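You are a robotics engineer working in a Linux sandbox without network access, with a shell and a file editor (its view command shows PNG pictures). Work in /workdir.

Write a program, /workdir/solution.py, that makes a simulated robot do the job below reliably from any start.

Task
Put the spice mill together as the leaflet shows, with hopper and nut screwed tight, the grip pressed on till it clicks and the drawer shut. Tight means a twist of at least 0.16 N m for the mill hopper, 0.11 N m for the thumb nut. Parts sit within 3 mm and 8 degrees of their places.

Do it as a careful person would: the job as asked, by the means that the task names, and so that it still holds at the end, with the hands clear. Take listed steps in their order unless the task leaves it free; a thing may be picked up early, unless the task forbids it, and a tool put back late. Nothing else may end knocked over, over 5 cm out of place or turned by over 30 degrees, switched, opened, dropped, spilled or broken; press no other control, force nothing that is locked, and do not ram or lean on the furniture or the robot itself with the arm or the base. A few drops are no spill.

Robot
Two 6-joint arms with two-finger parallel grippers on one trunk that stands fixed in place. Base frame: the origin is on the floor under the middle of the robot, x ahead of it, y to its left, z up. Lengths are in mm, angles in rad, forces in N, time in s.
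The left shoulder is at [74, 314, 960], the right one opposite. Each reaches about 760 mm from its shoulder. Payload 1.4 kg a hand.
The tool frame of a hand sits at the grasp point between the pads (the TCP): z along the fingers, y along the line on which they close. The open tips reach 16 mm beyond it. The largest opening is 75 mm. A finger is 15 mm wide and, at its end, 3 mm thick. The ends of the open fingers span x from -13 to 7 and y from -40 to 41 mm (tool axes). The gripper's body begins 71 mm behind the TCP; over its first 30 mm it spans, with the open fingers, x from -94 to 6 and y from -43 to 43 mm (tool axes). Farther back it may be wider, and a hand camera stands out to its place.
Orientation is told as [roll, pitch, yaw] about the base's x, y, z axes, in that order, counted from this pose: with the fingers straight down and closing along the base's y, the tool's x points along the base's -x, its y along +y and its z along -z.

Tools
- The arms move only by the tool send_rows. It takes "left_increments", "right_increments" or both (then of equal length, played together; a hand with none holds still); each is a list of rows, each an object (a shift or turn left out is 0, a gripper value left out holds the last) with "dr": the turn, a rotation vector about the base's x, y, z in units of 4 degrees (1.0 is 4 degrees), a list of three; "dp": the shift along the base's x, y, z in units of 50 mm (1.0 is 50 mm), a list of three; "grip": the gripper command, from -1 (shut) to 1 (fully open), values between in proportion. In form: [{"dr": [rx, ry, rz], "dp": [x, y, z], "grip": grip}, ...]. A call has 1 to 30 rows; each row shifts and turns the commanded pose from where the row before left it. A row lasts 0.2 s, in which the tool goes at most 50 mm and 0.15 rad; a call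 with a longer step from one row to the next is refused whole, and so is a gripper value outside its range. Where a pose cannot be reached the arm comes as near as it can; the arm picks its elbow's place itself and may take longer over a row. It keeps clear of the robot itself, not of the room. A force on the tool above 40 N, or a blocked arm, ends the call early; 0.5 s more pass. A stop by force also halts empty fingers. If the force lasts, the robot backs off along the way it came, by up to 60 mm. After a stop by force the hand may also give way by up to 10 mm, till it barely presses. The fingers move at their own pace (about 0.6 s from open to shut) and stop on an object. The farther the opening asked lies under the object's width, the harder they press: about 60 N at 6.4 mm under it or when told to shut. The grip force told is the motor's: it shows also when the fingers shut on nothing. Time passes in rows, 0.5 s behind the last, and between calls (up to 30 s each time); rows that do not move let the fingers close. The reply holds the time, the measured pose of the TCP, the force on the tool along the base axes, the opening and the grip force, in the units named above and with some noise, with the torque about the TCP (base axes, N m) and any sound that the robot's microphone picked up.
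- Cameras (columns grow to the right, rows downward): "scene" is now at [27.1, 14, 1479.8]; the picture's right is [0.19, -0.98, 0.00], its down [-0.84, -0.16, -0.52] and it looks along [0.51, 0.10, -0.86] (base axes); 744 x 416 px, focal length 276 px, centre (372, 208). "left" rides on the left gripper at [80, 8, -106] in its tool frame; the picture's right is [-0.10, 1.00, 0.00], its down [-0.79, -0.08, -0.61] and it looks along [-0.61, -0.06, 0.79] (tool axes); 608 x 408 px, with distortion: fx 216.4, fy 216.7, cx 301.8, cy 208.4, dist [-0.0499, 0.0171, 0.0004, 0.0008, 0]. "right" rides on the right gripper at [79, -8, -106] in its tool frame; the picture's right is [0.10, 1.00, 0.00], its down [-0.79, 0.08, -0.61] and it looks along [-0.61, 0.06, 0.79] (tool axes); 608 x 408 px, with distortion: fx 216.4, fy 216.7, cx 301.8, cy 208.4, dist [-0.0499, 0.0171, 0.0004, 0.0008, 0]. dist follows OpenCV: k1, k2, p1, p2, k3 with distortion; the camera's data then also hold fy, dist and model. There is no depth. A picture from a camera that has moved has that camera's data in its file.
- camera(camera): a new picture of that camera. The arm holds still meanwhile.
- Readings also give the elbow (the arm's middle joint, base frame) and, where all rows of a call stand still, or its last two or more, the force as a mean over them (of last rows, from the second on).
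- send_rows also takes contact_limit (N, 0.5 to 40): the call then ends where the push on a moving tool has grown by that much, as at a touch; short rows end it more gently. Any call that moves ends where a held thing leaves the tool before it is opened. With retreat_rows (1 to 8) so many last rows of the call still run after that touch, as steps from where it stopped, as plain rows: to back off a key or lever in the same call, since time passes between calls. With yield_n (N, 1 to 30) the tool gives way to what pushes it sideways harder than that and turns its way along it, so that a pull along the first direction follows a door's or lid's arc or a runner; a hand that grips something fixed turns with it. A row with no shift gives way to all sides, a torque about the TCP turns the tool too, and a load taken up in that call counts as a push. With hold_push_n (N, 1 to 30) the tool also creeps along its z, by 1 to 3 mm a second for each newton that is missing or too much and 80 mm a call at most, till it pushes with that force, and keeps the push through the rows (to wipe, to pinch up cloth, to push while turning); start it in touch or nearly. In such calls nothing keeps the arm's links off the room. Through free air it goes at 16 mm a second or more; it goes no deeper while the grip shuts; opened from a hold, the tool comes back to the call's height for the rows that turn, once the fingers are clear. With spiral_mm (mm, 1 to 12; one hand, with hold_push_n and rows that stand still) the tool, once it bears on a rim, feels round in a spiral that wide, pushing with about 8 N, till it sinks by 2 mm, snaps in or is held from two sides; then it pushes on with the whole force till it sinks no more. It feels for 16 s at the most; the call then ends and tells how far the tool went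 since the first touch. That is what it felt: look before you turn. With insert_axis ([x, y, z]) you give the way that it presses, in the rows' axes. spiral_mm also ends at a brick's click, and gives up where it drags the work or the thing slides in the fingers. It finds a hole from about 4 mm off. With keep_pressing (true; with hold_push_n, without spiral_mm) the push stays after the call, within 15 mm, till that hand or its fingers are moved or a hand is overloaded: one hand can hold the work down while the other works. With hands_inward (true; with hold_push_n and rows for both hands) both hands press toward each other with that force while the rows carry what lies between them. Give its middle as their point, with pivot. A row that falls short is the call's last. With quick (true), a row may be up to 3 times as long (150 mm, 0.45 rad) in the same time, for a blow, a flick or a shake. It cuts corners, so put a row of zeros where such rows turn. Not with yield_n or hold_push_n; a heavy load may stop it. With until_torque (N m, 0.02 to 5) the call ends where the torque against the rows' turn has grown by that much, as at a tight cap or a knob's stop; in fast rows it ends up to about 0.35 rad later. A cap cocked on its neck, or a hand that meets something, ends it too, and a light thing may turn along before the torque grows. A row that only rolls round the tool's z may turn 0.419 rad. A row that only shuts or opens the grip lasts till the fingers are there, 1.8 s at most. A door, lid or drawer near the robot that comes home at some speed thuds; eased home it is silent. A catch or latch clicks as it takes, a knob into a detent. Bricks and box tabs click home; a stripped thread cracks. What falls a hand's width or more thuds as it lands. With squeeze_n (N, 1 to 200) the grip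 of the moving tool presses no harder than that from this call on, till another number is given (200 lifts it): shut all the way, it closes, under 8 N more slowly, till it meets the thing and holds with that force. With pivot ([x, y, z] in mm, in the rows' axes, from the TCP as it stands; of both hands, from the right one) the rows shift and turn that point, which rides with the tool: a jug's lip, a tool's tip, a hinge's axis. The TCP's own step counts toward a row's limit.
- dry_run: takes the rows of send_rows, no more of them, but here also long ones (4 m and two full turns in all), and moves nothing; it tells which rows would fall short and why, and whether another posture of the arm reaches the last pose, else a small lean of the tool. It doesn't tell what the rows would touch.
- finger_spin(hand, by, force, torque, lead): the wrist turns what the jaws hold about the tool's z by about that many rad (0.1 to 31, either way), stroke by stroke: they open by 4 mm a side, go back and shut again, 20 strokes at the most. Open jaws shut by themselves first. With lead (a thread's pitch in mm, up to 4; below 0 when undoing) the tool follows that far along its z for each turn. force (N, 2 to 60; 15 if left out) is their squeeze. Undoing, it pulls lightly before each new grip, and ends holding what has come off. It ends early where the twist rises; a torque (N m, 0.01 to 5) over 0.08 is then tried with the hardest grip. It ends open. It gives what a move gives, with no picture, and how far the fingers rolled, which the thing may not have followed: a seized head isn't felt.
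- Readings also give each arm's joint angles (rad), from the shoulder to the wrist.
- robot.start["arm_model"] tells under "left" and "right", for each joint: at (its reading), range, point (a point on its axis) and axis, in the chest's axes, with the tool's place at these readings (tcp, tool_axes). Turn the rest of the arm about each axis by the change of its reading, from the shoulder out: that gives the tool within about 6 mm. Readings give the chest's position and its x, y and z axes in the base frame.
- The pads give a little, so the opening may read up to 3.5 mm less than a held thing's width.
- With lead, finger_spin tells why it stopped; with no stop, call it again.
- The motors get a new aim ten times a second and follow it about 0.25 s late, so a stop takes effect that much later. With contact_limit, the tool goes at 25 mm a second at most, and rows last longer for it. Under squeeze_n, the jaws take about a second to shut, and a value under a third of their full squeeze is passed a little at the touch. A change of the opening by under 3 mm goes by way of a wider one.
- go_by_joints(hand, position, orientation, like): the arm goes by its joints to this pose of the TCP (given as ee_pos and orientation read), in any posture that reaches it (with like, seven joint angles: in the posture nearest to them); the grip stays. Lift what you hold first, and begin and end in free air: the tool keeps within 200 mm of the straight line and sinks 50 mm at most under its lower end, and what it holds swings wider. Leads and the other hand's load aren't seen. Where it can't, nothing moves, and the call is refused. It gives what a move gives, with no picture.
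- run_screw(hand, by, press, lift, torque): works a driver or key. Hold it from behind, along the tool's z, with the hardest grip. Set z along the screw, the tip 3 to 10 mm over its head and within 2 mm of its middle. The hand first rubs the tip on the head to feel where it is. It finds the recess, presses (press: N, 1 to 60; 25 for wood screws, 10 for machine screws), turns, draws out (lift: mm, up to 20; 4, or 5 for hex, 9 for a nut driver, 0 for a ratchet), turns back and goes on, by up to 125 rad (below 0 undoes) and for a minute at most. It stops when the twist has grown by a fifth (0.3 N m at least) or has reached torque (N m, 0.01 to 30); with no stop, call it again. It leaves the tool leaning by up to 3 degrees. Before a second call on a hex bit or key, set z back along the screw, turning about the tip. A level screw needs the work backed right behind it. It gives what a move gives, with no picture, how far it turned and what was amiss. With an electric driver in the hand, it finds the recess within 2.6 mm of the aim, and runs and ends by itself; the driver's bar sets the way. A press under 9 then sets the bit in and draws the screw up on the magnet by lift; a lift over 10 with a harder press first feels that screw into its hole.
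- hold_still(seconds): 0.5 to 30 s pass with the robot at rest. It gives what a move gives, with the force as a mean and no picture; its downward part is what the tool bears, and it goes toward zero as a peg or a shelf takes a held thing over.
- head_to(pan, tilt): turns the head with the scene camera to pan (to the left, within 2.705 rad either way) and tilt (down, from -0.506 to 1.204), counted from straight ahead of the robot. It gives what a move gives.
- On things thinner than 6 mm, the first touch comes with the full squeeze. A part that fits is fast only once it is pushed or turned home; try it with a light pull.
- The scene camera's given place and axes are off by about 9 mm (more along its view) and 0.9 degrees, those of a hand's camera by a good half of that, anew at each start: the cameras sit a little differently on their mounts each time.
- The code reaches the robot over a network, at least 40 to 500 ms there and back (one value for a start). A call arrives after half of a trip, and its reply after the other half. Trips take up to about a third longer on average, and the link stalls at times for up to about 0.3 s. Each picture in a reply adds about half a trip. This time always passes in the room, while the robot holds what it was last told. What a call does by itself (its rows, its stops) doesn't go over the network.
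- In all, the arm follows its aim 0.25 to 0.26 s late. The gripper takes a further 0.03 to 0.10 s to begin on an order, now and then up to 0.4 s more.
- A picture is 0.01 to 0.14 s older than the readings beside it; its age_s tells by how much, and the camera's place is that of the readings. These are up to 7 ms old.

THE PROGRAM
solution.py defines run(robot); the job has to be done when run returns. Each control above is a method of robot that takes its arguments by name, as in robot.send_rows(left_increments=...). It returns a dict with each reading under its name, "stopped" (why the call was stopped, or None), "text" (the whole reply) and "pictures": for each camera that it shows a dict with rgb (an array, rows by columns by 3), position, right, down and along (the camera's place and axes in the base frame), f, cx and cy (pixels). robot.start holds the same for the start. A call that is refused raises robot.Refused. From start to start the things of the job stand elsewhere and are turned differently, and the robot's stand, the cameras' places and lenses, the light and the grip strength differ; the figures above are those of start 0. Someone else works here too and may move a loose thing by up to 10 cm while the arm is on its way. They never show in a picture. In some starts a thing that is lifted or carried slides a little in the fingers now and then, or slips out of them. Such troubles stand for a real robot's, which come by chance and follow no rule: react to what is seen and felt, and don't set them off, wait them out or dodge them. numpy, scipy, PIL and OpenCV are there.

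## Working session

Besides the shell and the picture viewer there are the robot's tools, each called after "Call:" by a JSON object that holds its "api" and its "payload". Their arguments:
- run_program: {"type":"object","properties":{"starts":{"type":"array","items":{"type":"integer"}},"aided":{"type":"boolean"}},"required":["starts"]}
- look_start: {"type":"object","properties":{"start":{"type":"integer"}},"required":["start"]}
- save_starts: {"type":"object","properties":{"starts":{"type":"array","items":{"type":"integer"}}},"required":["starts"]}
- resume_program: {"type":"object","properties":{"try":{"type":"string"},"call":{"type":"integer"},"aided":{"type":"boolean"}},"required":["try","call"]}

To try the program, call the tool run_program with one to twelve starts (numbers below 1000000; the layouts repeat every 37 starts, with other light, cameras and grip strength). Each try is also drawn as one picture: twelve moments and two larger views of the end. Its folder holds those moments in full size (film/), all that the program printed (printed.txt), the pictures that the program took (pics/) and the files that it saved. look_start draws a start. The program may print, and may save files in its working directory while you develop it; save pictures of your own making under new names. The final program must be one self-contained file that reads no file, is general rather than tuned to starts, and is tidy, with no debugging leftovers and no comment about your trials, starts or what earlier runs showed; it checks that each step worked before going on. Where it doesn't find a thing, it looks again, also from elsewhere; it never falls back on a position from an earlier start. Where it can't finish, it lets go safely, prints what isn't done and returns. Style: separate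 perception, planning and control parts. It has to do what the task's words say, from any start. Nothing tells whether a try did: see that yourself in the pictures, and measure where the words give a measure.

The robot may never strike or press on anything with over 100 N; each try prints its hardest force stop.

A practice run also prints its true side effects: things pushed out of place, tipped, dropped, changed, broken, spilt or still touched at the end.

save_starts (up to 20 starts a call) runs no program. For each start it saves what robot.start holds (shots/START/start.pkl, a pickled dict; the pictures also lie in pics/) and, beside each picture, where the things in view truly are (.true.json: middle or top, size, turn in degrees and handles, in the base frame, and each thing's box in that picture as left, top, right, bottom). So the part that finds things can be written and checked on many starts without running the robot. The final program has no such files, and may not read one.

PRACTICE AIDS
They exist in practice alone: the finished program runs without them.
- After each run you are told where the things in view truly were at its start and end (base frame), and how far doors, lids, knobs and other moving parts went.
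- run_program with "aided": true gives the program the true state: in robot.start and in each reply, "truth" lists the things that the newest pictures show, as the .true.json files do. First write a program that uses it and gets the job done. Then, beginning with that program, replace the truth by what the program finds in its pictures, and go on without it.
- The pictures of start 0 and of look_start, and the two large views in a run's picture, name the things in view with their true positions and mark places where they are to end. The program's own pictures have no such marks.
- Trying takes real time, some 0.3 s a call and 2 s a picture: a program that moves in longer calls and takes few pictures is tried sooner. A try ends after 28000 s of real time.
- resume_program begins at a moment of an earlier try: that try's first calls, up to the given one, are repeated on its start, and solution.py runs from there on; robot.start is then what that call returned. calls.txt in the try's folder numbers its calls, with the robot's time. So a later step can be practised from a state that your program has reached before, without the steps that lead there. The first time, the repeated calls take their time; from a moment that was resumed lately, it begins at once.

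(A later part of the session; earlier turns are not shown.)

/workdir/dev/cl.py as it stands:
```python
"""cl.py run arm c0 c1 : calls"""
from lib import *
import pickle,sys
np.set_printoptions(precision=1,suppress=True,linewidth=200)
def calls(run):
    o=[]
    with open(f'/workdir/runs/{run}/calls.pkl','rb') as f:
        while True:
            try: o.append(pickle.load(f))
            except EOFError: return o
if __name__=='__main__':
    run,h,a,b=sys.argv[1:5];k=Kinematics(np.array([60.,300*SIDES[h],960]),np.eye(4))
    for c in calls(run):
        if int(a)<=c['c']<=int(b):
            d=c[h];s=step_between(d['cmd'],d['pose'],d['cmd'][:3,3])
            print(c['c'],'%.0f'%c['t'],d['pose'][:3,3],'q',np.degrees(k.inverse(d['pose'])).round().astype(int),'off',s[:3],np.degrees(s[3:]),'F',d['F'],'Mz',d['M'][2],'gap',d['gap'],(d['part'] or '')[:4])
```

```bash
cd /workdir; for s in 406 407 408 409 410; do echo == $s; grep -E "TEST|SWEEP|swept|AFTER|LOST|STOP|SETBACK" runs/043_start$s/log.txt | grep -v "injected" | cut -c3-190; done
```

```text
== 406
  82s c43 #15 TEST ring tumbled
 142s c61 #20 SWEEP ring burr left [328. 312. 772.] > [39.  0.  0.] yaw 90 pitch -15 side 0.00; true [361.0, 305.0, 764.0] tilt 0
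 160s c68 #21 swept: miss [-1.9  0.8  2.5] F [-1.0, 0.1, -0.3]
 174s c77 #24 AFTER ring true [389.0, 298.0, 764.0] tilt 0
 174s c77 #24 TEST spindle tumbled
 178s c79 #25 SWEEP SETBACK there is no way to take the spindle where it seems to lie
 190s c84 #28 AFTER spindle true [550.0, 156.0, 814.0] tilt 0
 190s c84 #28 TEST cover as it is
 197s c87 #29 SWEEP cover right [318.  98. 772.] > [ 34. -20.   0.] yaw 60 pitch 30 side 0.00; true [357.0, 80.0, 762.0] tilt 0
 219s c94 #30 swept: miss [4.2 3.3 4.1] F [-0.2, -1.1, -0.1]
 235s c103 #33 AFTER cover true [383.0, 69.0, 762.0] tilt 0
 235s c103 #33 TEST nut tumbled
 271s c123 #38 SWEEP thumb nut right [ 321. -282.  773.] > [ 0. 39.  0.] yaw -0 pitch 15 side 0.00; true [318.0, -258.0, 762.0] tilt 0
 285s c130 #39 swept: miss [ 2.5 -1.6  1.4] F [0.0, -0.4, 0.2]
 298s c139 #42 AFTER nut true [322.0, -231.0, 762.0] tilt 0
 298s c139 #42 TEST crank tumbled
 338s c159 #47 SWEEP crank right [ 574. -316.  772.] > [-29.  16.   0.] yaw 60 pitch 30 side 0.00; true [541.0, -293.0, 766.0] tilt 0
 356s c166 #48 swept: miss [ 5.3 -2.8 -0.6] F [1.3, -0.1, 1.3]
 370s c175 #51 AFTER crank true [536.0, -290.0, 766.0] tilt 0
 370s c175 #51 TEST hopper as it is
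 378s c177 #52 SWEEP hopper left [466. 250. 770.] > [  0. -51.   0.] yaw -0 pitch 45 side 0.00; true [473.0, 193.0, 777.0] tilt 0
 396s c186 #53 swept: miss [4.5 0.8 5.1] F [-0.9, 2.0, 1.3]
 411s c195 #56 AFTER hopper true [481.0, 162.0, 777.0] tilt 0
 411s c195 #56 TEST crank tumbled
 452s c215 #61 SWEEP crank right [ 602. -259.  770.] > [-29. -16.   0.] yaw -60 pitch 45 side 0.00; true [574.0, -285.0, 766.0] tilt 0
 473s c222 #62 swept: miss [4.  4.3 1.6] F [1.8, 1.0, -0.5]
 488s c231 #65 AFTER crank true [566.0, -288.0, 766.0] tilt 0
 488s c231 #65 TEST collar tumbled
 522s c250 #70 SWEEP collar left [562. 305. 772.] > [  0. -39.   0.] yaw -0 pitch 30 side 0.00; true [567.0, 272.0, 757.0] tilt 0
 536s c257 #71 swept: miss [ 4.9 -1.7  1.4] F [-3.0, 0.2, 0.2]
 550s c266 #74 AFTER collar true [568.0, 245.0, 757.0] tilt 0
 550s c266 #74 TEST grip as it is
 555s c268 #75 SWEEP grip right [ 548. -214.  773.] > [ 0. 39.  0.] yaw -0 pitch 15 side 0.00; true [546.0, -188.0, 771.0] tilt 0
 571s c275 #76 swept: miss [0.8 1.8 1.5] F [-4.9, -1.2, -0.4]
 585s c284 #79 AFTER grip true [548.0, -156.0, 771.0] tilt 0
 585s c284 #79 TEST drawer as it is
 591s c286 #80 SWEEP drawer right [ 400. -225.  770.] > [ 0. 33.  0.] yaw -0 pitch 45 side 0.00; true [407.0, -154.0, 774.0] tilt 0
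 614s c294 #81 swept: miss [1.7 2.4 0.1] F [-1.1, -1.0, 1.6]
 629s c303 #84 AFTER drawer true [412.0, -148.0, 774.0] tilt 0
== 407
  84s c43 #15 TEST spindle tumbled
  84s c44 #16 SWEEP SETBACK there is no way to take the spindle where it seems to lie
 177s c74 #31 AFTER spindle true [477.0, 316.0, 768.0] tilt 104
 177s c74 #31 TEST hopper tumbled
 328s c151 #64 SWEEP hopper left [348. 461. 761.] > [51.  0.  0.] yaw 90 pitch -0 side 0.00; true [395.0, 449.0, 769.0] tilt 90
 342s c160 #65 swept: miss [-6.5 -1.8  3.8] F [-2.6, -0.6, 1.3]
 413s c198 #82 AFTER hopper true [421.0, 447.0, 768.0] tilt 90
 413s c198 #82 TEST ring as it is
 424s c204 #85 SWEEP ring burr left [569. 365. 770.] > [  0. -39.   0.] yaw -0 pitch 45 side 0.00; true [568.0, 323.0, 764.0] tilt 0
 438s c211 #86 swept: miss [1.1 3.1 0.8] F [-3.2, -0.8, 0.5]
 452s c220 #89 AFTER ring true [571.0, 299.0, 764.0] tilt 0
 452s c220 #89 TEST crank tumbled
 491s c240 #94 SWEEP crank right [ 462. -131.  773.] > [  0. -33.   0.] yaw -0 pitch 15 side 0.00; true [455.0, -170.0, 766.0] tilt 0
 510s c247 #95 swept: miss [0.9 1.8 1. ] F [1.1, -0.2, -0.2]
 525s c256 #98 AFTER crank true [457.0, -177.0, 766.0] tilt 0
 525s c256 #98 TEST crank tumbled
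 563s c276 #103 SWEEP crank right [ 425. -150.  770.] > [ 29. -16.   0.] yaw 60 pitch 45 side 0.00; true [441.0, -158.0, 766.0] tilt 0
 581s c283 #104 swept: miss [ 1.  -0.2  2.6] F [-2.0, -0.8, -0.1]
 595s c292 #107 AFTER crank true [459.0, -165.0, 766.0] tilt 0
 595s c292 #107 TEST nut as it is
 601s c294 #108 SWEEP thumb nut right [493. -53. 772.] > [ 20. -34.   0.] yaw 30 pitch 30 side 0.00; true [500.0, -77.0, 762.0] tilt 0
 618s c301 #109 swept: miss [1.  3.4 0.7] F [-1.0, 0.3, 0.4]
 635s c310 #112 AFTER nut true [513.0, -99.0, 762.0] tilt 0
 635s c310 #112 TEST collar tumbled
 673s c331 #117 SWEEP collar left [283. 295. 772.] > [ 20. -34.   0.] yaw 30 pitch -15 side 0.00; true [280.0, 267.0, 766.0] tilt 90
 688s c338 #118 swept: miss [-1.6  2.3  1.8] F [-0.5, 0.7, -0.4]
 700s c347 #121 AFTER collar true [288.0, 246.0, 766.0] tilt 90
== 408
 101s c45 #15 TEST nut tumbled
 165s c63 #20 SWEEP thumb nut left [332. 214. 773.] > [  0. -39.   0.] yaw -0 pitch 15 side 0.00; true [332.0, 191.0, 762.0] tilt 180
 181s c70 #21 swept: miss [0.6 0.3 2.3] F [-0.8, 0.4, 0.3]
 198s c79 #24 AFTER nut true [334.0, 161.0, 762.0] tilt 180
 198s c79 #24 TEST ring tumbled
 225s c94 #27 SWEEP ring burr left [413. 365. 770.] > [  0. -39.   0.] yaw -0 pitch 45 side 0.00; true [417.0, 331.0, 798.0] tilt 1
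 239s c101 #28 swept: miss [4.5 2.3 2.2] F [0.6, 0.2, -0.2]
 256s c111 #31 AFTER ring true [429.0, 305.0, 764.0] tilt 0
 256s c111 #31 TEST spindle tumbled
 261s c113 #32 SWEEP SETBACK there is no way to take the spindle where it seems to lie
 273s c118 #35 AFTER spindle true [514.0, 333.0, 814.0] tilt 0
 273s c118 #35 TEST cover tumbled
 310s c139 #40 SWEEP cover left [271. 474. 772.] > [39.  0.  0.] yaw 90 pitch -15 side 0.00; true [314.0, 467.0, 762.0] tilt 0
 326s c147 #41 swept: miss [-3.9 -3.1  2.3] F [-1.6, -2.1, 1.4]
 340s c156 #44 AFTER cover true [338.0, 465.0, 762.0] tilt 0
 340s c156 #44 TEST crank tumbled
 383s c176 #49 SWEEP crank right [480.  14. 770.] > [ 16. -29.   0.] yaw 30 pitch 45 side 0.00; true [506.0, -8.0, 766.0] tilt 0
 409s c184 #50 swept: miss [-2.5  2.1  1.3] F [0.2, 1.6, -0.6]
 427s c193 #53 AFTER crank true [511.0, -11.0, 766.0] tilt 0
 427s c193 #53 TEST grip as it is
 435s c195 #54 SWEEP grip left [ 282. -142.  773.] > [39.  0.  0.] yaw -90 pitch 15 side 0.00; true [310.0, -142.0, 771.0] tilt 0
 458s c204 #55 swept: miss [-0.2 -0.5  5.3] F [-1.3, 1.6, -0.3]
 475s c212 #58 AFTER grip true [343.0, -145.0, 771.0] tilt 0
 475s c212 #58 TEST drawer as it is
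 481s c214 #59 SWEEP drawer right [317. -27. 772.] > [16. 29.  0.] yaw -30 pitch -15 side 0.00; true [340.0, 23.0, 774.0] tilt 0
 505s c222 #60 swept: miss [-5.3 -4.   0.3] F [-1.6, -2.2, 1.5]
 523s c231 #63 AFTER drawer true [344.0, 37.0, 774.0] tilt 0
 523s c231 #63 TEST collar tumbled
 566s c250 #68 SWEEP collar left [335. 324. 772.] > [ 20. -34.   0.] yaw 30 pitch -15 side 0.00; true [344.0, 298.0, 757.0] tilt 0
 583s c257 #69 swept: miss [-1.7  1.2  1.7] F [-0.6, 0.1, 0.4]
 597s c266 #72 AFTER collar true [356.0, 273.0, 757.0] tilt 0
 597s c266 #72 TEST crank as it is
 602s c268 #73 SWEEP crank right [486.   8. 770.] > [ 16. -29.   0.] yaw 30 pitch 45 side 0.00; true [511.0, -11.0, 766.0] tilt 0
 624s c274 #74 swept: miss [-2.1  3.2  1.3] F [-0.6, 0.6, 0.8]
 642s c283 #77 AFTER crank true [516.0, -15.0, 766.0] tilt 0
 642s c283 #77 TEST hopper tumbled
 668s c297 #80 SWEEP hopper left [388. 453. 770.] > [ 26. -44.   0.] yaw 30 pitch 45 side 0.00; true [414.0, 410.0, 806.0] tilt 2
 687s c306 #81 swept: miss [2.1 3.2 4. ] F [-0.7, 0.6, 2.0]
 701s c315 #84 AFTER hopper true [444.0, 388.0, 777.0] tilt 0
== 409
 100s c44 #15 TEST grip tumbled
 152s c60 #18 SWEEP grip right [ 462. -345.  770.] > [ 0. 39.  0.] yaw -0 pitch 45 side 0.00; true [466.0, -311.0, 806.0] tilt 0
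 170s c68 #19 swept: miss [-0.5 -2.2  1.9] F [-1.9, -0.3, -0.1]
 186s c77 #22 AFTER grip true [474.0, -287.0, 771.0] tilt 0
 186s c77 #22 TEST nut tumbled
 220s c96 #25 SWEEP thumb nut left [ 311. -166.  772.] > [34. 20.  0.] yaw -60 pitch 30 side 0.00; true [331.0, -152.0, 796.0] tilt 1
 236s c103 #26 swept: miss [ 0.5 -2.6  2.2] F [-1.2, 1.5, -0.7]
 254s c112 #29 AFTER nut true [356.0, -146.0, 762.0] tilt 0
 254s c112 #29 TEST drawer as it is
 260s c114 #30 SWEEP drawer right [ 425. -412.  772.] > [-33.   0.   0.] yaw -90 pitch -15 side 0.00; true [357.0, -409.0, 772.0] tilt 13
 277s c121 #31 swept: miss [-1.3 -4.5  0.9] F [0.6, -0.6, -0.9]
 293s c130 #34 AFTER drawer true [346.0, -412.0, 772.0] tilt 12
 293s c130 #34 TEST spindle tumbled
 298s c132 #35 SWEEP SETBACK there is no way to take the spindle where it seems to lie
 314s c138 #38 AFTER spindle true [554.0, 84.0, 814.0] tilt 0
 314s c138 #38 TEST crank tumbled
 362s c159 #43 SWEEP crank right [ 622. -295.  772.] > [-29.  16.   0.] yaw 60 pitch 30 side 0.00; true [589.0, -270.0, 766.0] tilt 0
 386s c167 #44 swept: miss [ 5.4 -3.6  1. ] F [-0.9, -0.1, -0.6]
 404s c176 #47 AFTER crank true [584.0, -267.0, 766.0] tilt 0
 404s c176 #47 TEST collar as it is
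 410s c178 #48 SWEEP collar left [458. 162. 772.] > [20. 34.  0.] yaw -30 pitch 30 side 0.00; true [471.0, 181.0, 757.0] tilt 0
 429s c185 #49 swept: miss [ 2.3 -4.1  1.1] F [2.0, -0.7, 0.1]
 445s c194 #52 AFTER collar true [487.0, 205.0, 757.0] tilt 0
 445s c194 #52 TEST hopper tumbled
 475s c210 #55 SWEEP hopper right [374. 143. 772.] > [ 44. -26.   0.] yaw 60 pitch 30 side 0.00; true [410.0, 125.0, 801.0] tilt 2
 503s c220 #56 swept: miss [-4.3  5.4 10.1] F [-2.1, -1.1, -0.2]
 524s c231 #59 AFTER hopper true [445.0, 114.0, 777.0] tilt 0
 524s c231 #59 TEST ring tumbled
 565s c250 #64 SWEEP ring burr right [308. 229. 770.] > [ 34. -20.   0.] yaw 60 pitch 45 side 0.00; true [338.0, 221.0, 764.0] tilt 0
 589s c257 #65 swept: miss [-1.5  2.   5.5] F [-1.1, -2.3, 0.8]
 608s c266 #68 AFTER ring true [361.0, 210.0, 764.0] tilt 0
 608s c266 #68 TEST cover as it is
 614s c268 #69 SWEEP cover right [376. -68. 772.] > [-20.  34.   0.] yaw 30 pitch 30 side 0.00; true [356.0, -29.0, 762.0] tilt 0
 636s c275 #70 swept: miss [ 1.3 -2.1  2.9] F [-0.7, -1.2, -0.8]
 655s c284 #73 AFTER cover true [347.0, -3.0, 762.0] tilt 0
== 410
  97s c46 #15 TEST grip tumbled
 164s c66 #20 SWEEP grip left [186. -49. 772.] > [32. 55.  0.] yaw -47 pitch -0 side -0.30; true [191.0, -20.0, 765.0] tilt 78
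 190s c76 #21 swept: miss [  0.7 -11.2   4.2] F [1.5, -3.0, -1.0]
 215s c89 #25 AFTER grip true [209.0, 21.0, 765.0] tilt 78
 215s c89 #25 TEST hopper tumbled
 252s c108 #30 SWEEP hopper left [343. 376. 772.] > [-20. -34.   0.] yaw -30 pitch -15 side 0.00; true [303.0, 342.0, 781.0] tilt 90
 268s c116 #31 swept: miss [1.5 3.2 1.5] F [2.6, 1.1, -1.3]
 280s c125 #34 AFTER hopper true [290.0, 326.0, 780.0] tilt 90
 280s c125 #34 TEST ring as it is
 285s c127 #35 SWEEP ring burr left [221. 408. 772.] > [39.  0.  0.] yaw 90 pitch -15 side 0.00; true [249.0, 407.0, 764.0] tilt 0
 299s c134 #36 swept: miss [-1.6  3.5 -0.9] F [-0.8, -0.5, 0.2]
 313s c144 #39 AFTER ring true [276.0, 403.0, 764.0] tilt 0
 313s c144 #39 TEST collar tumbled
 342s c163 #42 SWEEP collar left [272. 241. 773.] > [  0. -39.   0.] yaw -0 pitch -0 side 0.00; true [260.0, 215.0, 788.0] tilt 1
 366s c172 #43 swept: miss [ 3.9 -2.7 -1.2] F [0.8, 0.7, -1.2]
 381s c182 #46 AFTER collar true [266.0, 192.0, 757.0] tilt 0
 381s c182 #46 TEST crank tumbled
 420s c203 #51 SWEEP crank right [410. -18. 773.] > [  0. -33.   0.] yaw -0 pitch 15 side 0.00; true [407.0, -46.0, 766.0] tilt 0
 443s c211 #52 swept: miss [0.1 0.9 1.6] F [3.5, 2.4, -0.2]
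 459s c220 #55 AFTER crank true [409.0, -53.0, 766.0] tilt 0
 459s c220 #55 TEST cover as it is
 467s c222 #56 SWEEP cover left [450. 311. 773.] > [-20.  34.   0.] yaw 30 pitch -0 side 0.00; true [421.0, 350.0, 762.0] tilt 0
 483s c229 #57 swept: miss [ 2.9 -4.   1.6] F [1.7, 0.4, 0.1]
 496s c238 #60 AFTER cover true [408.0, 372.0, 762.0] tilt 0
 496s c238 #60 TEST nut tumbled
 530s c257 #65 SWEEP thumb nut right [ 369. -259.  761.] > [39.  0.  0.] yaw 90 pitch -0 side 0.00; true [385.0, -252.0, 750.0] tilt 180
 543s c264 #66 swept: miss [-3.7  3.8  2.3] F [-1.3, 0.0, -0.8]
 556s c273 #69 AFTER nut true [411.0, -260.0, 750.0] tilt 180
 556s c273 #69 TEST spindle tumbled
 560s c275 #70 SWEEP SETBACK there is no way to take the spindle where it seems to lie
 609s c298 #82 AFTER spindle true [384.0, 335.0, 761.0] tilt 96
 609s c298 #82 TEST drawer as it is
 617s c300 #83 SWEEP drawer left [392. -13. 773.] > [-51.  -0.   0.] yaw -90 pitch -0 side 0.00; true [300.0, -2.0, 774.0] tilt 0
 637s c309 #84 swept: miss [ 4.1 -1.2 -0.1] F [1.2, -0.8, 0.2]
 654s c318 #87 AFTER drawer true [271.0, 5.0, 774.0] tilt 0
```

```bash
cd /workdir && for s in 412 413 414 415 416; do echo == $s; grep -E "TEST|SWEEP|swept|AFTER|LOST|STOP|SETBACK" runs/043_start$s/log.txt | grep -v "injected" | cut -c3-190; done
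```

```text
== 412
  93s c44 #15 TEST crank tumbled
 164s c65 #21 SWEEP crank right [ 524. -103.  773.] > [ 29. -16.   0.] yaw 60 pitch 15 side 0.00; true [556.0, -118.0, 762.0] tilt 90
 184s c72 #22 swept: miss [-2.2  0.9  3.4] F [-1.9, -0.1, 0.1]
 201s c81 #25 AFTER crank true [570.0, -125.0, 762.0] tilt 90
 201s c81 #25 TEST cover tumbled
 243s c101 #30 SWEEP cover right [296. 204. 772.] > [ 34. -20.   0.] yaw 60 pitch 30 side 0.00; true [337.0, 183.0, 762.0] tilt 0
 272s c111 #31 swept: miss [-5.5  4.9  1.8] F [0.0, 1.2, 0.2]
 289s c120 #34 AFTER cover true [354.0, 175.0, 762.0] tilt 0
 289s c120 #34 TEST spindle tumbled
 294s c122 #35 SWEEP SETBACK there is no way to take the spindle where it seems to lie
 319s c133 #41 AFTER spindle true [556.0, 223.0, 814.0] tilt 0
 319s c133 #41 TEST drawer as it is
 324s c135 #42 SWEEP drawer left [ 373. -168.  770.] > [16. 29.  0.] yaw -30 pitch 45 side 0.00; true [407.0, -132.0, 774.0] tilt 0
 351s c145 #43 swept: miss [-3.1 -5.2  3.4] F [1.1, -3.0, -1.4]
 369s c155 #46 AFTER drawer true [415.0, -121.0, 774.0] tilt 0
 369s c155 #46 TEST nut tumbled
 383s c160 #48 LOST
 383s c160 #48 TEST hopper as it is
 396s c167 #51 SWEEP hopper left [503. 253. 770.] > [ 0. 51.  0.] yaw -0 pitch 45 side 0.00; true [512.0, 303.0, 777.0] tilt 0
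 418s c177 #52 swept: miss [ 3.1 -6.4  6. ] F [0.0, -1.0, -0.3]
 433s c186 #55 AFTER hopper true [519.0, 330.0, 777.0] tilt 0
 433s c186 #55 TEST collar tumbled
 462s c203 #58 SWEEP collar left [401. 366. 772.] > [ 20. -34.   0.] yaw 30 pitch 30 side 0.00; true [420.0, 341.0, 789.0] tilt 1
 477s c211 #59 swept: miss [3.1 4.6 0.9] F [-3.1, 0.3, 1.8]
 490s c220 #62 AFTER collar true [437.0, 320.0, 757.0] tilt 0
 490s c220 #62 TEST ring tumbled
 516s c237 #65 SWEEP ring burr left [594. 378. 772.] > [  0. -39.   0.] yaw -0 pitch 30 side 0.00; true [595.0, 343.0, 796.0] tilt 1
 530s c246 #66 swept: miss [1.1 5.8 0.6] F [0.3, 0.4, 0.1]
 545s c255 #69 AFTER ring true [599.0, 317.0, 764.0] tilt 0
 545s c255 #69 TEST grip as it is
 550s c257 #70 SWEEP grip right [ 359. -223.  773.] > [ 0. 39.  0.] yaw -0 pitch 15 side 0.00; true [360.0, -197.0, 771.0] tilt 0
 567s c264 #71 swept: miss [-1.5  0.4  2.5] F [0.3, -0.6, -0.1]
 582s c273 #74 AFTER grip true [362.0, -165.0, 771.0] tilt 0
 582s c273 #74 TEST crank tumbled
 626s c294 #79 SWEEP crank right [ 611. -156.  772.] > [-29.  16.   0.] yaw 60 pitch 30 side 0.00; true [581.0, -131.0, 766.0] tilt 0
 651s c303 #80 swept: miss [ 3.7 -1.6  0.1] F [2.9, 0.6, -0.2]
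 668s c312 #83 AFTER crank true [576.0, -129.0, 766.0] tilt 0
== 413
 116s c44 #15 TEST crank tumbled
 187s c62 #20 SWEEP crank right [516. -46. 773.] > [ 16. -29.   0.] yaw 30 pitch 15 side 0.00; true [534.0, -71.0, 766.0] tilt 0
 211s c69 #21 swept: miss [0.3 3.8 1.6] F [-0.3, 1.2, -0.9]
 232s c78 #24 AFTER crank true [540.0, -77.0, 766.0] tilt 0
 232s c78 #24 TEST cover tumbled
 268s c94 #27 SWEEP cover left [366. 229. 773.] > [  0. -39.   0.] yaw -0 pitch 15 side 0.00; true [362.0, 186.0, 791.0] tilt 2
 287s c101 #28 swept: miss [1.9 3.  1.2] F [-0.6, 0.8, 0.9]
 305s c110 #31 AFTER cover true [372.0, 161.0, 762.0] tilt 0
 305s c110 #31 TEST ring as it is
 311s c112 #32 SWEEP ring burr left [300. 383. 772.] > [ 34. -20.   0.] yaw 60 pitch 30 side 0.00; true [337.0, 370.0, 764.0] tilt 0
 331s c119 #33 swept: miss [5.8 8.  0.4] F [0.0, -0.2, 1.6]
 347s c128 #36 AFTER ring true [364.0, 357.0, 764.0] tilt 0
 347s c128 #36 TEST grip tumbled
 380s c144 #39 SWEEP grip right [ 495. -239.  770.] > [ 0. 39.  0.] yaw -0 pitch 45 side 0.00; true [507.0, -213.0, 812.0] tilt 1
 398s c152 #40 swept: miss [ 2.6 -2.6  1.9] F [-1.0, 0.0, -0.3]
 418s c161 #43 AFTER grip true [510.0, -185.0, 771.0] tilt 0
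 418s c161 #43 TEST spindle tumbled
 424s c163 #44 SWEEP SETBACK there is no way to take the spindle where it seems to lie
 452s c174 #50 AFTER spindle true [550.0, 226.0, 814.0] tilt 0
 452s c174 #50 TEST nut as it is
 458s c176 #51 SWEEP thumb nut right [ 356. -286.  760.] > [39.  0.  0.] yaw -90 pitch -15 side 0.00; true [381.0, -276.0, 750.0] tilt 0
 477s c184 #52 SWEEP SETBACK the right arm is held up
 496s c193 #55 AFTER nut true [381.0, -276.0, 750.0] tilt 0
 496s c193 #55 TEST drawer as it is
 502s c195 #56 SWEEP drawer left [399. -29. 772.] > [-16. -29.   0.] yaw -30 pitch 30 side 0.00; true [375.0, -84.0, 774.0] tilt 0
 530s c204 #57 swept: miss [ 0.6 -1.8  2.8] F [-0.7, 2.7, 1.2]
 550s c213 #60 AFTER drawer true [368.0, -97.0, 774.0] tilt 0
 550s c213 #60 TEST crank tumbled
 602s c232 #65 SWEEP crank right [497. -35. 772.] > [ 16. -29.   0.] yaw 30 pitch 30 side 0.00; true [512.0, -57.0, 766.0] tilt 0
 626s c240 #66 swept: miss [-5.7  1.3  0.1] F [-0.3, -0.6, -0.6]
 659s c253 #70 AFTER crank true [519.0, -65.0, 766.0] tilt 0
== 414
 101s c44 #15 TEST nut tumbled
 163s c64 #20 SWEEP thumb nut right [ 312. -323.  760.] > [39.  0.  0.] yaw -90 pitch -15 side 0.00; true [330.0, -319.0, 750.0] tilt 0
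 178s c72 #21 SWEEP SETBACK the right arm is held up
 194s c81 #24 AFTER nut true [330.0, -319.0, 750.0] tilt 0
 194s c81 #24 TEST collar tumbled
 219s c94 #26 STOP None heard thud
 231s c101 #29 SWEEP collar left [421. 396. 760.] > [-39.   0.   0.] yaw 90 pitch -15 side 0.00; true [390.0, 384.0, 754.0] tilt 90
 245s c108 #30 swept: miss [-2.  -1.5  2.7] F [0.7, 0.3, -1.3]
 259s c117 #33 AFTER collar true [369.0, 380.0, 754.0] tilt 90
 259s c117 #33 TEST crank as it is
 263s c119 #34 SWEEP crank right [317. 126. 773.] > [ 16. -29.   0.] yaw 30 pitch 15 side 0.00; true [329.0, 96.0, 766.0] tilt 0
 292s c127 #35 swept: miss [-2.7  3.7  1.9] F [-0.4, 1.6, -0.5]
 309s c136 #38 AFTER crank true [334.0, 90.0, 766.0] tilt 0
 309s c136 #38 TEST drawer as it is
 316s c138 #39 SWEEP drawer right [ 443. -302.  773.] > [33.  0.  0.] yaw 90 pitch -0 side 0.00; true [507.0, -304.0, 772.0] tilt 10
 330s c144 #40 swept: miss [-0.5  5.2  1.6] F [-1.8, -0.5, 1.0]
 344s c153 #43 AFTER drawer true [514.0, -309.0, 771.0] tilt 9
 344s c153 #43 TEST cover tumbled
 383s c173 #48 SWEEP cover left [426. 351. 773.] > [39.  0.  0.] yaw 90 pitch -0 side 0.00; true [462.0, 343.0, 762.0] tilt 0
 399s c180 #49 swept: miss [-1.6  2.   1.6] F [1.1, 0.2, -0.2]
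 414s c189 #52 AFTER cover true [488.0, 343.0, 762.0] tilt 0
 414s c189 #52 TEST hopper as it is
 419s c191 #53 SWEEP hopper left [366. 281. 772.] > [  0. -51.   0.] yaw -0 pitch 30 side 0.00; true [366.0, 221.0, 777.0] tilt 0
 439s c199 #54 swept: miss [3.4 1.4 3.5] F [-0.8, 1.0, 1.1]
 454s c208 #57 AFTER hopper true [371.0, 188.0, 777.0] tilt 0
 454s c208 #57 TEST grip tumbled
 481s c224 #60 SWEEP grip left [ 402. -169.  770.] > [34. 20.  0.] yaw -60 pitch 45 side 0.00; true [424.0, -169.0, 807.0] tilt 1
 507s c233 #61 swept: miss [ 1.9 -2.8  7.7] F [-1.3, 0.6, -0.5]
 526s c243 #64 AFTER grip true [454.0, -155.0, 771.0] tilt 0
 526s c243 #64 TEST crank tumbled
 554s c257 #66 STOP None heard thud
 596s c273 #73 SWEEP crank left [276.  58. 772.] > [29. 16.  0.] yaw -60 pitch -15 side 0.00; true [312.0, 85.0, 762.0] tilt 90
 617s c280 #74 swept: miss [-3.4  0.7  4.1] F [-1.1, 0.5, 0.1]
 658s c297 #81 AFTER crank true [315.0, 89.0, 762.0] tilt 90
== 415
  90s c44 #15 TEST hopper tumbled
 135s c57 #18 SWEEP hopper right [456. 200. 770.] > [-44.  26.   0.] yaw 60 pitch 45 side 0.00; true [407.0, 238.0, 803.0] tilt 1
 160s c68 #19 swept: miss [12.8 -2.2  8.2] F [3.9, 3.4, -0.6]
 178s c78 #22 AFTER hopper true [398.0, 248.0, 777.0] tilt 0
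 178s c78 #22 TEST spindle tumbled
 183s c80 #23 SWEEP SETBACK there is no way to take the spindle where it seems to lie
 195s c85 #26 AFTER spindle true [550.0, 156.0, 814.0] tilt 0
 195s c85 #26 TEST drawer as it is
 203s c88 #27 SWEEP drawer right [ 606. -301.  772.] > [-20.  34.   0.] yaw 30 pitch 30 side 0.00; true [576.0, -238.0, 774.0] tilt 0
 225s c97 #31 AFTER drawer true [518.0, -204.0, 774.0] tilt 0
 225s c97 #31 TEST grip tumbled
 250s c113 #34 SWEEP grip right [ 354. -142.  773.] > [ 20. -34.   0.] yaw 30 pitch 15 side 0.00; true [366.0, -162.0, 806.0] tilt 1
 266s c121 #35 swept: miss [2.9 1.  0.8] F [2.0, 1.5, -1.3]
 280s c130 #38 AFTER grip true [387.0, -191.0, 771.0] tilt 0
 280s c130 #38 TEST crank tumbled
 318s c150 #43 SWEEP crank right [ 510. -387.  761.] > [-33.   0.   0.] yaw -90 pitch -0 side 0.00; true [477.0, -383.0, 754.0] tilt 0
 335s c157 #44 swept: miss [-1.  -3.3  0.9] F [1.2, -0.3, -0.6]
 349s c166 #47 AFTER crank true [467.0, -382.0, 754.0] tilt 0
 349s c166 #47 TEST ring as it is
 354s c168 #48 SWEEP ring burr right [301.  42. 770.] > [ 34. -19.   0.] yaw 60 pitch 45 side 0.00; true [337.0, 34.0, 764.0] tilt 0
 375s c175 #49 swept: miss [4.  8.5 3.8] F [-1.4, -0.2, -0.1]
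 391s c183 #52 AFTER ring true [360.0, 22.0, 764.0] tilt 0
 391s c183 #52 TEST crank tumbled
 429s c203 #57 SWEEP crank right [ 434. -408.  760.] > [29. 16.  0.] yaw -60 pitch 30 side 0.00; true [472.0, -390.0, 754.0] tilt 0
 446s c211 #58 swept: miss [ 2.  -1.8  2.3] F [-1.3, -0.7, 0.9]
 459s c220 #61 AFTER crank true [477.0, -389.0, 754.0] tilt 0
 459s c220 #61 TEST nut tumbled
 483s c236 #64 SWEEP thumb nut right [ 421. -150.  772.] > [-20.  34.   0.] yaw 30 pitch 30 side 0.00; true [410.0, -125.0, 799.0] tilt 1
 497s c243 #65 swept: miss [ 7.1 -3.8 -1.6] F [-0.5, -1.3, 0.1]
 512s c252 #68 AFTER nut true [403.0, -106.0, 762.0] tilt 0
 512s c252 #68 TEST collar as it is
 517s c254 #69 SWEEP collar left [429. 116. 770.] > [20. 34.  0.] yaw -30 pitch 45 side 0.00; true [452.0, 135.0, 757.0] tilt 0
 536s c262 #70 swept: miss [ 1.9 -1.7  1.8] F [0.2, -0.3, 0.6]
 551s c271 #73 AFTER collar true [468.0, 157.0, 757.0] tilt 0
 551s c271 #73 TEST cover tumbled
 588s c292 #78 SWEEP cover left [519. 281. 773.] > [ 20. -34.   0.] yaw 30 pitch 15 side 0.00; true [544.0, 242.0, 762.0] tilt 0
 602s c300 #79 swept: miss [-0.3  1.1  3.1] F [-1.3, 0.7, -0.1]
 616s c309 #82 AFTER cover true [556.0, 221.0, 762.0] tilt 0
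== 416
  96s c47 #15 TEST spindle tumbled
  96s c48 #16 SWEEP SETBACK there is no way to take the spindle where it seems to lie
 150s c59 #22 AFTER spindle true [479.0, 156.0, 814.0] tilt 0
 150s c59 #22 TEST nut tumbled
 178s c77 #25 SWEEP thumb nut right [ 248. -224.  773.] > [20. 34.  0.] yaw -30 pitch -0 side 0.00; true [255.0, -195.0, 790.0] tilt 1
 202s c87 #26 swept: miss [ 5.9 -1.  -1.5] F [-1.1, -0.6, 0.3]
 218s c97 #29 AFTER nut true [268.0, -179.0, 762.0] tilt 0
 218s c97 #29 TEST crank as it is
 224s c99 #30 SWEEP crank right [ 366. -368.  772.] > [-33.   0.   0.] yaw -90 pitch -15 side 0.00; true [339.0, -362.0, 761.0] tilt 8
 239s c107 #31 swept: miss [-2.9  1.8  3.5] F [0.0, -0.3, -1.0]
 252s c116 #34 AFTER crank true [338.0, -363.0, 760.0] tilt 8
 252s c116 #34 TEST collar tumbled
 279s c133 #37 SWEEP collar left [333. 176. 773.] > [20. 34.  0.] yaw -30 pitch 15 side 0.00; true [344.0, 195.0, 790.0] tilt 1
 294s c140 #38 swept: miss [ 2.3 -1.4  1.3] F [-1.3, 0.5, 0.8]
 308s c149 #41 AFTER collar true [360.0, 218.0, 757.0] tilt 0
 308s c149 #41 TEST hopper tumbled
 333s c164 #44 SWEEP hopper left [250.  48. 770.] > [51.  0.  0.] yaw -90 pitch 45 side 0.00; true [292.0, 27.0, 799.0] tilt 3
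 361s c176 #45 swept: miss [-4.9 -3.1  4.1] F [-0.9, -0.6, 0.4]
 377s c185 #48 AFTER hopper true [332.0, 29.0, 777.0] tilt 0
 377s c185 #48 TEST drawer as it is
 383s c187 #49 SWEEP drawer right [ 431. -358.  772.] > [29. 16.  0.] yaw -60 pitch -15 side 0.00; true [474.0, -322.0, 774.0] tilt 0
 399s c195 #50 swept: miss [-3.1  0.1  1.3] F [-0.8, -1.0, 0.4]
 412s c204 #53 AFTER drawer true [479.0, -316.0, 774.0] tilt 0
 412s c204 #53 TEST crank tumbled
 436s c217 #55 STOP stopped in row 3 (right hand): the held thing left the tool; the commanded pose is now the measured one heard None
 436s c217 #55 SETBACK the crank slipped out of the fingers
 450s c226 #58 SWEEP crank right [ 297. -385.  760.] > [33.  0.  0.] yaw -90 pitch -15 side 0.00; true [324.0, -378.0, 754.0] tilt 0
 469s c233 #59 swept: miss [-1.9 -1.1  1.1] F [-0.4, 0.1, 1.4]
 482s c242 #62 AFTER crank true [332.0, -375.0, 754.0] tilt 0
 482s c242 #62 TEST grip tumbled
 509s c260 #65 SWEEP grip right [ 513. -139.  773.] > [ 20. -34.   0.] yaw 30 pitch 15 side 0.00; true [521.0, -164.0, 808.0] tilt 0
 523s c269 #66 swept: miss [1.2 0.9 2. ] F [-2.6, -0.8, -0.2]
 538s c278 #69 AFTER grip true [541.0, -190.0, 771.0] tilt 0
 538s c278 #69 TEST cover as it is
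 544s c280 #70 SWEEP cover left [508. 199. 773.] > [ 0. 39.  0.] yaw -0 pitch -0 side 0.00; true [501.0, 235.0, 762.0] tilt 0
 560s c288 #71 swept: miss [-3.4 -4.3 -1.7] F [3.0, -1.4, 0.0]
 575s c297 #74 AFTER cover true [501.0, 258.0, 762.0] tilt 0
 575s c297 #74 TEST ring tumbled
 609s c316 #79 SWEEP ring burr left [386. 402. 761.] > [ 34. -20.   0.] yaw 60 pitch 15 side 0.00; true [414.0, 381.0, 752.0] tilt 180
 624s c325 #80 swept: miss [-2.2  1.6 -0.3] F [-0.2, 0.9, 0.4]
 636s c334 #83 AFTER ring true [440.0, 369.0, 752.0] tilt 180
```

```bash
cd /workdir && grep -A12 "SWEEP thumb nut" runs/043_start413/log.txt | cut -c1-200 | head -20; grep -A10 "SWEEP thumb nut" runs/043_start414/log.txt | cut -c1-200 | head -14; cd dev; python3 cl.py 043_start413 right 176 186; python3 cl.py 043_start414 right 64 74; cat ../src/p5_control.py | sed -n 1,200p
```

```text
1  458s c176 #51 SWEEP thumb nut right [ 356. -286.  760.] > [39.  0.  0.] yaw -90 pitch -15 side 0.00; true [381.0, -276.0, 750.0] tilt 0
1  467s c179 #52 close thumb nut 0.78 (0.76) at [ 380. -279.  745.] tilt 0 |true err [-3.4 -4.6 -5.4] tilt 0
1  477s c184 #52 SWEEP SETBACK the right arm is held up
2  486s c188 #53 board in scene 0.89 [ 0.3  0.1 -0. ] 0.0
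2  486s c188 #53 mill in scene 0.83 [-1.4 -0.2  1.6] -0.0
3  486s c188 #53   still drawer 0.86
3  486s c188 #53   still hopper 0.77
3  486s c188 #53   still collar 0.85
3  486s c188 #53   still crank 0.53
3  486s c188 #53   still cover 0.82
3  486s c188 #53   still ring burr 0.71
3  486s c188 #53   still grip 0.88
1  496s c193 #55 find thumb nut 0.79 (0.81) at [ 381. -277.  750.] tilt 0 |true err [-2.2 -3.1  0.1] tilt 0
1  163s c64 #20 SWEEP thumb nut right [ 312. -323.  760.] > [39.  0.  0.] yaw -90 pitch -15 side 0.00; true [330.0, -319.0, 750.0] tilt 0
1  170s c67 #21 close thumb nut 0.73 (0.74) at [ 331. -318.  746.] tilt 0 |true err [-8.1 -3.4 -4.1] tilt 0
1  178s c72 #21 SWEEP SETBACK the right arm is held up
2  186s c76 #22 board in scene 0.89 [0.1 0.  0. ] -0.0
2  186s c76 #22 mill in scene 0.82 [-0.   0.1 -0. ] -0.3
3  186s c76 #22   still drawer 0.86
3  186s c76 #22   still hopper 0.73
3  186s c76 #22   still cover 0.81
3  186s c76 #22   still crank 0.51
3  186s c76 #22   still collar 0.86
3  186s c76 #22   still grip 0.87
177 462 [ 214.3 -513.6 1009.8] q [-47  -1  98  77   0  46] off [ 1.7 -1.4 -0.4] [-0.1 -0.1  0.1] F [0.9, -0.2, 0.8] Mz -0.01 gap 0.0 
178 467 [ 358.1 -291.6  807.1] q [-14  20 129  29  14 -76] off [ 1.2 -2.3  1.2] [-0.2 -0.4  0.1] F [1.6, -0.2, 0.1] Mz 0.03 gap 0.0 
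180 470 [ 356.1 -290.3  775.2] q [-14  25 131  22  14 -76] off [ 1.  -3.4  0.9] [-0.3 -0.4  0.2] F [-0.3, 0.0, 0.6] Mz 0.01 gap 0.0 
181 472 [ 357.2 -288.7  757.8] q [-14  29 131  18  15 -77] off [ 1.7 -2.5  3.4] [-0.1 -0.3  0.2] F [-2.3, 0.0, 3.8] Mz -0.01 gap 0.0 
182 473 [ 357.2 -288.5  757.6] q [-14  29 131  18  14 -77] off [ 2.1 -1.4  5. ] [ 0.2 -0.4  0.2] F [-1.7, -0.8, 6.3] Mz -0.02 gap 0.0 
183 476 [ 361.2 -287.3  757. ] q [-14  31 127  23  14 -77] off [-15.5  -0.3   2.7] [0.8 3.2 0.3] F [-2.7, -1.8, 4.2] Mz 0.03 gap 0.0 
184 477 [ 360.2 -288.9  757.5] q [-14  31 127  24  14 -77] off [-1.  -1.6  0.5] [ 0.1  0.1 -0.2] F [1.4, -0.1, -0.6] Mz 0.0 gap 0.0 
185 479 [ 355.7 -287.9  757.3] q [-14  31 127  25  14 -77] off [-5.5 -0.6  0.3] [0.1 1.3 0.1] F [-2.3, -0.3, 2.8] Mz -0.04 gap 15.8 
186 480 [ 354.6 -288.3  815.6] q [-14  21 124  38  14 -77] off [-1.8 -0.7 -3. ] [ 0.   0.2 -0.1] F [-0.1, 0.1, 0.1] Mz 0.0 gap 16.1 
65 166 [ 328.8 -280.5  856. ] q [  5   4 129  36   7  31] off [ 0.9 -0.6 -0. ] [-0.2 -0.2 -0.2] F [0.4, -0.2, -0.1] Mz -0.02 gap 0.0 
66 170 [ 309.7 -325.5  802.9] q [-24  19 132  35  14 -65] off [ 1.2 -0.   1.5] [-0.2 -0.1  0.3] F [-0.2, -0.2, 0.3] Mz 0.04 gap 0.0 
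68 172 [ 302.5 -327.5  771.7] q [-25  24 135  27  14 -65] off [ 0.7 -0.2  1. ] [-0.3  0.  -0.1] F [0.6, -0.4, 1.0] Mz 0.02 gap 0.0 
69 174 [ 302.9 -326.7  756.2] q [-25  28 135  24  14 -64] off [0.5 0.7 5.2] [-0.   0.1  0.1] F [-0.9, -1.7, 6.0] Mz 0.01 gap 0.0 
70 175 [ 302.8 -327.5  755.9] q [-25  28 135  24  14 -64] off [0.6 1.3 7.3] [ 0.6 -0.1  0.1] F [-0.8, -0.3, 6.5] Mz 0.04 gap 0.0 
71 178 [ 307.1 -326.2  756.3] q [-24  30 130  29  13 -66] off [-17.    2.3   6.5] [0.8 3.5 0.3] F [-4.1, -1.1, 4.8] Mz 0.0 gap 0.0 
72 178 [ 305.5 -326.1  757.1] q [-24  30 130  29  13 -66] off [-1.6  0.1  0.8] [ 0.1  0.4 -0.1] F [-1.5, 0.2, -0.3] Mz 0.01 gap 0.0 
73 180 [ 302.5 -325.7  757.5] q [-24  30 130  30  13 -65] off [-4.6  0.5  1.2] [0.2 1.  0.2] F [-0.8, -0.6, 1.1] Mz -0.01 gap 15.7 
74 181 [ 303.7 -327.2  816. ] q [-24  19 128  43  13 -65] off [-0.2  0.7 -0.9] [ 0.2  0.1 -0.2] F [0.3, 0.2, -0.6] Mz -0.02 gap 16.1 


# ======================================================================================
# Control
# ======================================================================================

SIDES = {"left": 1, "right": -1}
SHOULDER_PLACE = np.array([60, 300, 0])
SQUEEZE = 55


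class Setback(Exception):
    """A step went wrong, and can be tried again after a new look."""


class Impasse(Exception):
    """The job can't be carried on."""


class Arm:
    """Moves one arm to true poses, making up for the sag and friction of its joints."""
    FRICTION = np.radians([0.12, 0.27, 0.25, 0.22, 0.18, 0.2])
    MOST_SAG = np.radians([0.8, 1.5, 2.5, 1.6, 1.0, 1.0])
    MOST_LAG = 40.0
    STIFFNESS = np.array([80, 80, 80, 10, 10, 10])

    def __init__(self, body, name):
        self.body, self.name = body, name
        start = body.robot.start
        base = np.array(start["chest position"]) + SHOULDER_PLACE * [1, SIDES[name], 1]
        self.command = self.read_pose
        self.kin = Kinematics(base, inv(self.command) @ camera_frame(start["pictures"][name]))
        self.sag = self.bare_sag = self.trend = np.zeros(6)
        self.part = self.grasp = self.width = self.taken_at = None

    def reading(self, key):
        return self.body.readings[f"{self.name}_{key}"]

    @property
    def read_pose(self):
        return pose(self.reading("ee_pos"),
                    Rotation.from_euler("xyz", self.reading("orientation")).as_matrix() @ DOWN)

    @property
    def pose(self):
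        return self.kin.true_pose(self.read_pose)

    @property
    def q(self):
        return self.kin.inverse(self.pose)

    @property
    def aimed_q(self):
        return self.kin.inverse(self.kin.true_pose(self.command))

    @property
    def gap(self):
        return self.reading("finger_gap")

    @property
    def twist(self):
        """The torque about the vertical that resists a clockwise turn."""
        return self.reading("torque")[2]

    @property
    def held_pose(self):
        return self.pose @ inv(self.grasp)

    def balls(self):
        return self.kin.balls(self.q, self.gap)

    def cargo(self):
        return NO_LOAD if self.part is None else apply(inv(self.grasp), self.part.shape.skin(15))

    def send(self, rows, **options):
        """Plays rows; gives the reason if the robot stopped early, which resets both arms' commands."""
        for first in range(0, len(rows), 30):
            reply = self.body.robot.send_rows(**{f"{self.name}_increments": rows[first:first + 30]},
                                              **options)
            self.body.take(reply)
            if reply["stopped"]:
                for arm in self.body.arms.values():
                    arm.command = arm.read_pose
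                return reply["stopped"]
            if any("out of reach" in key for key in reply):
                wanted, self.command = self.command, self.kin.aim_for(self.kin.forward(self.q + self.sag))
                spy.log("FELL SHORT by %.1f" % norm((wanted - self.command)[:3, 3]))  #dev
                return "it fell short" if norm((wanted - self.command)[:3, 3]) > 10 else None
        return None

    def rows_through(self, postures, pace):
        """The rows that take the command through a run of postures, at most `pace` mm in each."""
        rows, targets = [], [self.kin.aim_for(self.kin.forward(q)) for q in postures]
        if not np.isfinite(targets).all():
            raise Setback("a pose is out of reach")
        for q, target in zip(postures, targets):
            turns, step = q - self.aimed_q, step_between(self.command, target, self.command[:3, 3])
            self.trend = np.clip(self.trend + turns / self.FRICTION / 1.4, -1, 1)
            count = int(np.nanmax([norm(step[:3]) / pace, norm(step[3:]) / 0.145, norm(turns * JOINT_LEVERS) / 65])) + 1
            rows += [{"dp": (step[:3] / 50 / count).tolist(),
                      "dr": (np.degrees(step[3:]) / 4 / count).tolist()}] * count
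            self.command = target
        return rows

    def follow(self, postures, pace=35, finish=(), most_lag=MOST_LAG, **options):
        """Commands a run of postures.  A stop that was not asked for is a setback."""
        stopped = self.send(self.rows_through(postures, pace) + list(finish), **options)
        if stopped and "the held thing left" in stopped and not (self.part and self.name + " hand" in stopped):
            reached = norm((np.array(postures) - self.q) * JOINT_LEVERS, axis=1).argmin()
            return self.follow(postures[reached:], pace, finish, most_lag, **options)
        if self.part and self.gap < self.width / 2:
            name, self.part, self.sag = self.part.name, None, self.bare_sag
            raise Setback(f"the {name} slipped out of the fingers")
        if stopped and not ("until_torque" in options and "torque" in stopped):
            raise Setback(f"the {self.name} arm stopped: {stopped}")
        if norm((self.read_pose - self.command)[:3, 3]) > most_lag:
            self.follow([self.q])
            raise Setback(f"the {self.name} arm is held up")
        return stopped

    def swing_to(self, goal):
        """Moves all joints evenly to a posture."""
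        start = self.aimed_q
        count = int(max(norm((goal - start) * JOINT_LEVERS) / 36, abs(goal - start).max() / 0.11)) + 1
        self.follow(np.linspace(start, goal, count + 1)[1:], 45)
        self.learn_sag()

    def learn_sag(self, gain=0.5):
        """Notes how far the joints trail their command; holds only while the tool is free."""
        trailing = self.aimed_q - self.q - self.FRICTION * self.trend
        self.sag = np.clip(self.sag + gain * (trailing - self.sag), -self.MOST_SAG, self.MOST_SAG)

    def glide(self, *frames, pace=14, **options):
        """Takes the tool through poses on straight lines, leading each joint by its friction."""
        postures, here, way = [], self.q, self.trend
        for goal in self.kin.inverse(np.array(frames)):
            moving = abs(goal - here) * JOINT_LEVERS > 0.35
            here, way = goal, np.where(moving, np.sign(goal - here), way)
            postures.append(goal + self.sag + self.FRICTION * way)
        return self.follow(postures, pace, **options)

    def settle(self, frame, within=1.0):
        """Brings the tool onto a pose in free air; its height counts for less."""
        for _ in range(3):
            self.glide(frame)
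            if norm((self.pose - frame)[:3, 3]) > 14:
                self.relax()
                raise Setback(f"something is in the {self.name} hand's way")
            self.learn_sag()
            if norm((self.pose - frame)[:3, 3] * [1, 1, 0.4]) < within:
                break

    def press(self, force):
        """Winds the soft joints up so that the tool pushes straight down on what it rests on."""
        levers = self.pose[2, 3] - self.kin.forward(self.q + 1e-3 * np.eye(6))[:, 2, 3]
        self.follow([self.q + self.sag + force * levers / self.STIFFNESS], 8, most_lag=np.inf)

    def relax(self, *finish):
        """Stops pushing on whatever the tool touches."""
        self.follow([self.q + self.sag], finish=finish)

    @staticmethod
    def grip_row(gap):
        return {"grip": float(np.clip(gap / 37.5 - 1, -1, 1))}

    def set_gap(self, gap):
        if abs(gap - self.gap) > 1.5:
            self.send([self.grip_row(gap)])

    def close_on(self, part, grasp, width):
        """Shuts the fingers on a part, and checks that they meet something of its width."""
        self.send([self.grip_row(0)], squeeze_n=SQUEEZE)
        if not width - 3.5 < self.gap < width + 2.5:
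            raise Setback(f"the fingers shut to {self.gap} mm on the {part.name}")
        self.part, self.grasp, self.width, self.bare_sag = part, grasp, width, self.sag

    def release(self, spare=7.0):
        """Stops pressing on the held part, and opens the fingers this far off it."""
        self.part, self.sag = None, self.bare_sag
        self.relax({}, self.grip_row(self.width + 2 * spare))


class Screwing:
    """Turns the part in a hand clockwise about an upright line, stroke by stroke.  The hand's
    angle counts from the pose `start`, and keeps between `low` and `high`.  `aside` is how far
    the part has been felt to lie toward one finger when the hand is a quarter turn round."""
    FAST, SLOW, PRESS, CLEARANCE, FEEL = 0.14, 0.05, 4.0, 1.5, 0.12

    def __init__(self, arm, start, centre, low, high, progress):
        self.arm, self.part, self.thread, self.progress = arm, arm.part, arm.part.thread, progress
        self.start, self.centre, self.low, self.high = start, centre, low, high
        self.angle, self.aside, self.before, self.on_ramp = 0.0, 0.0, progress[arm.part], False
        arm.sag = arm.bare_sag

    @property
    def turned(self):
        return self.progress[self.part]

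    def poses(self, angles, press, turning=True):
        turned = self.turned + turning * (self.angle - angles)
```

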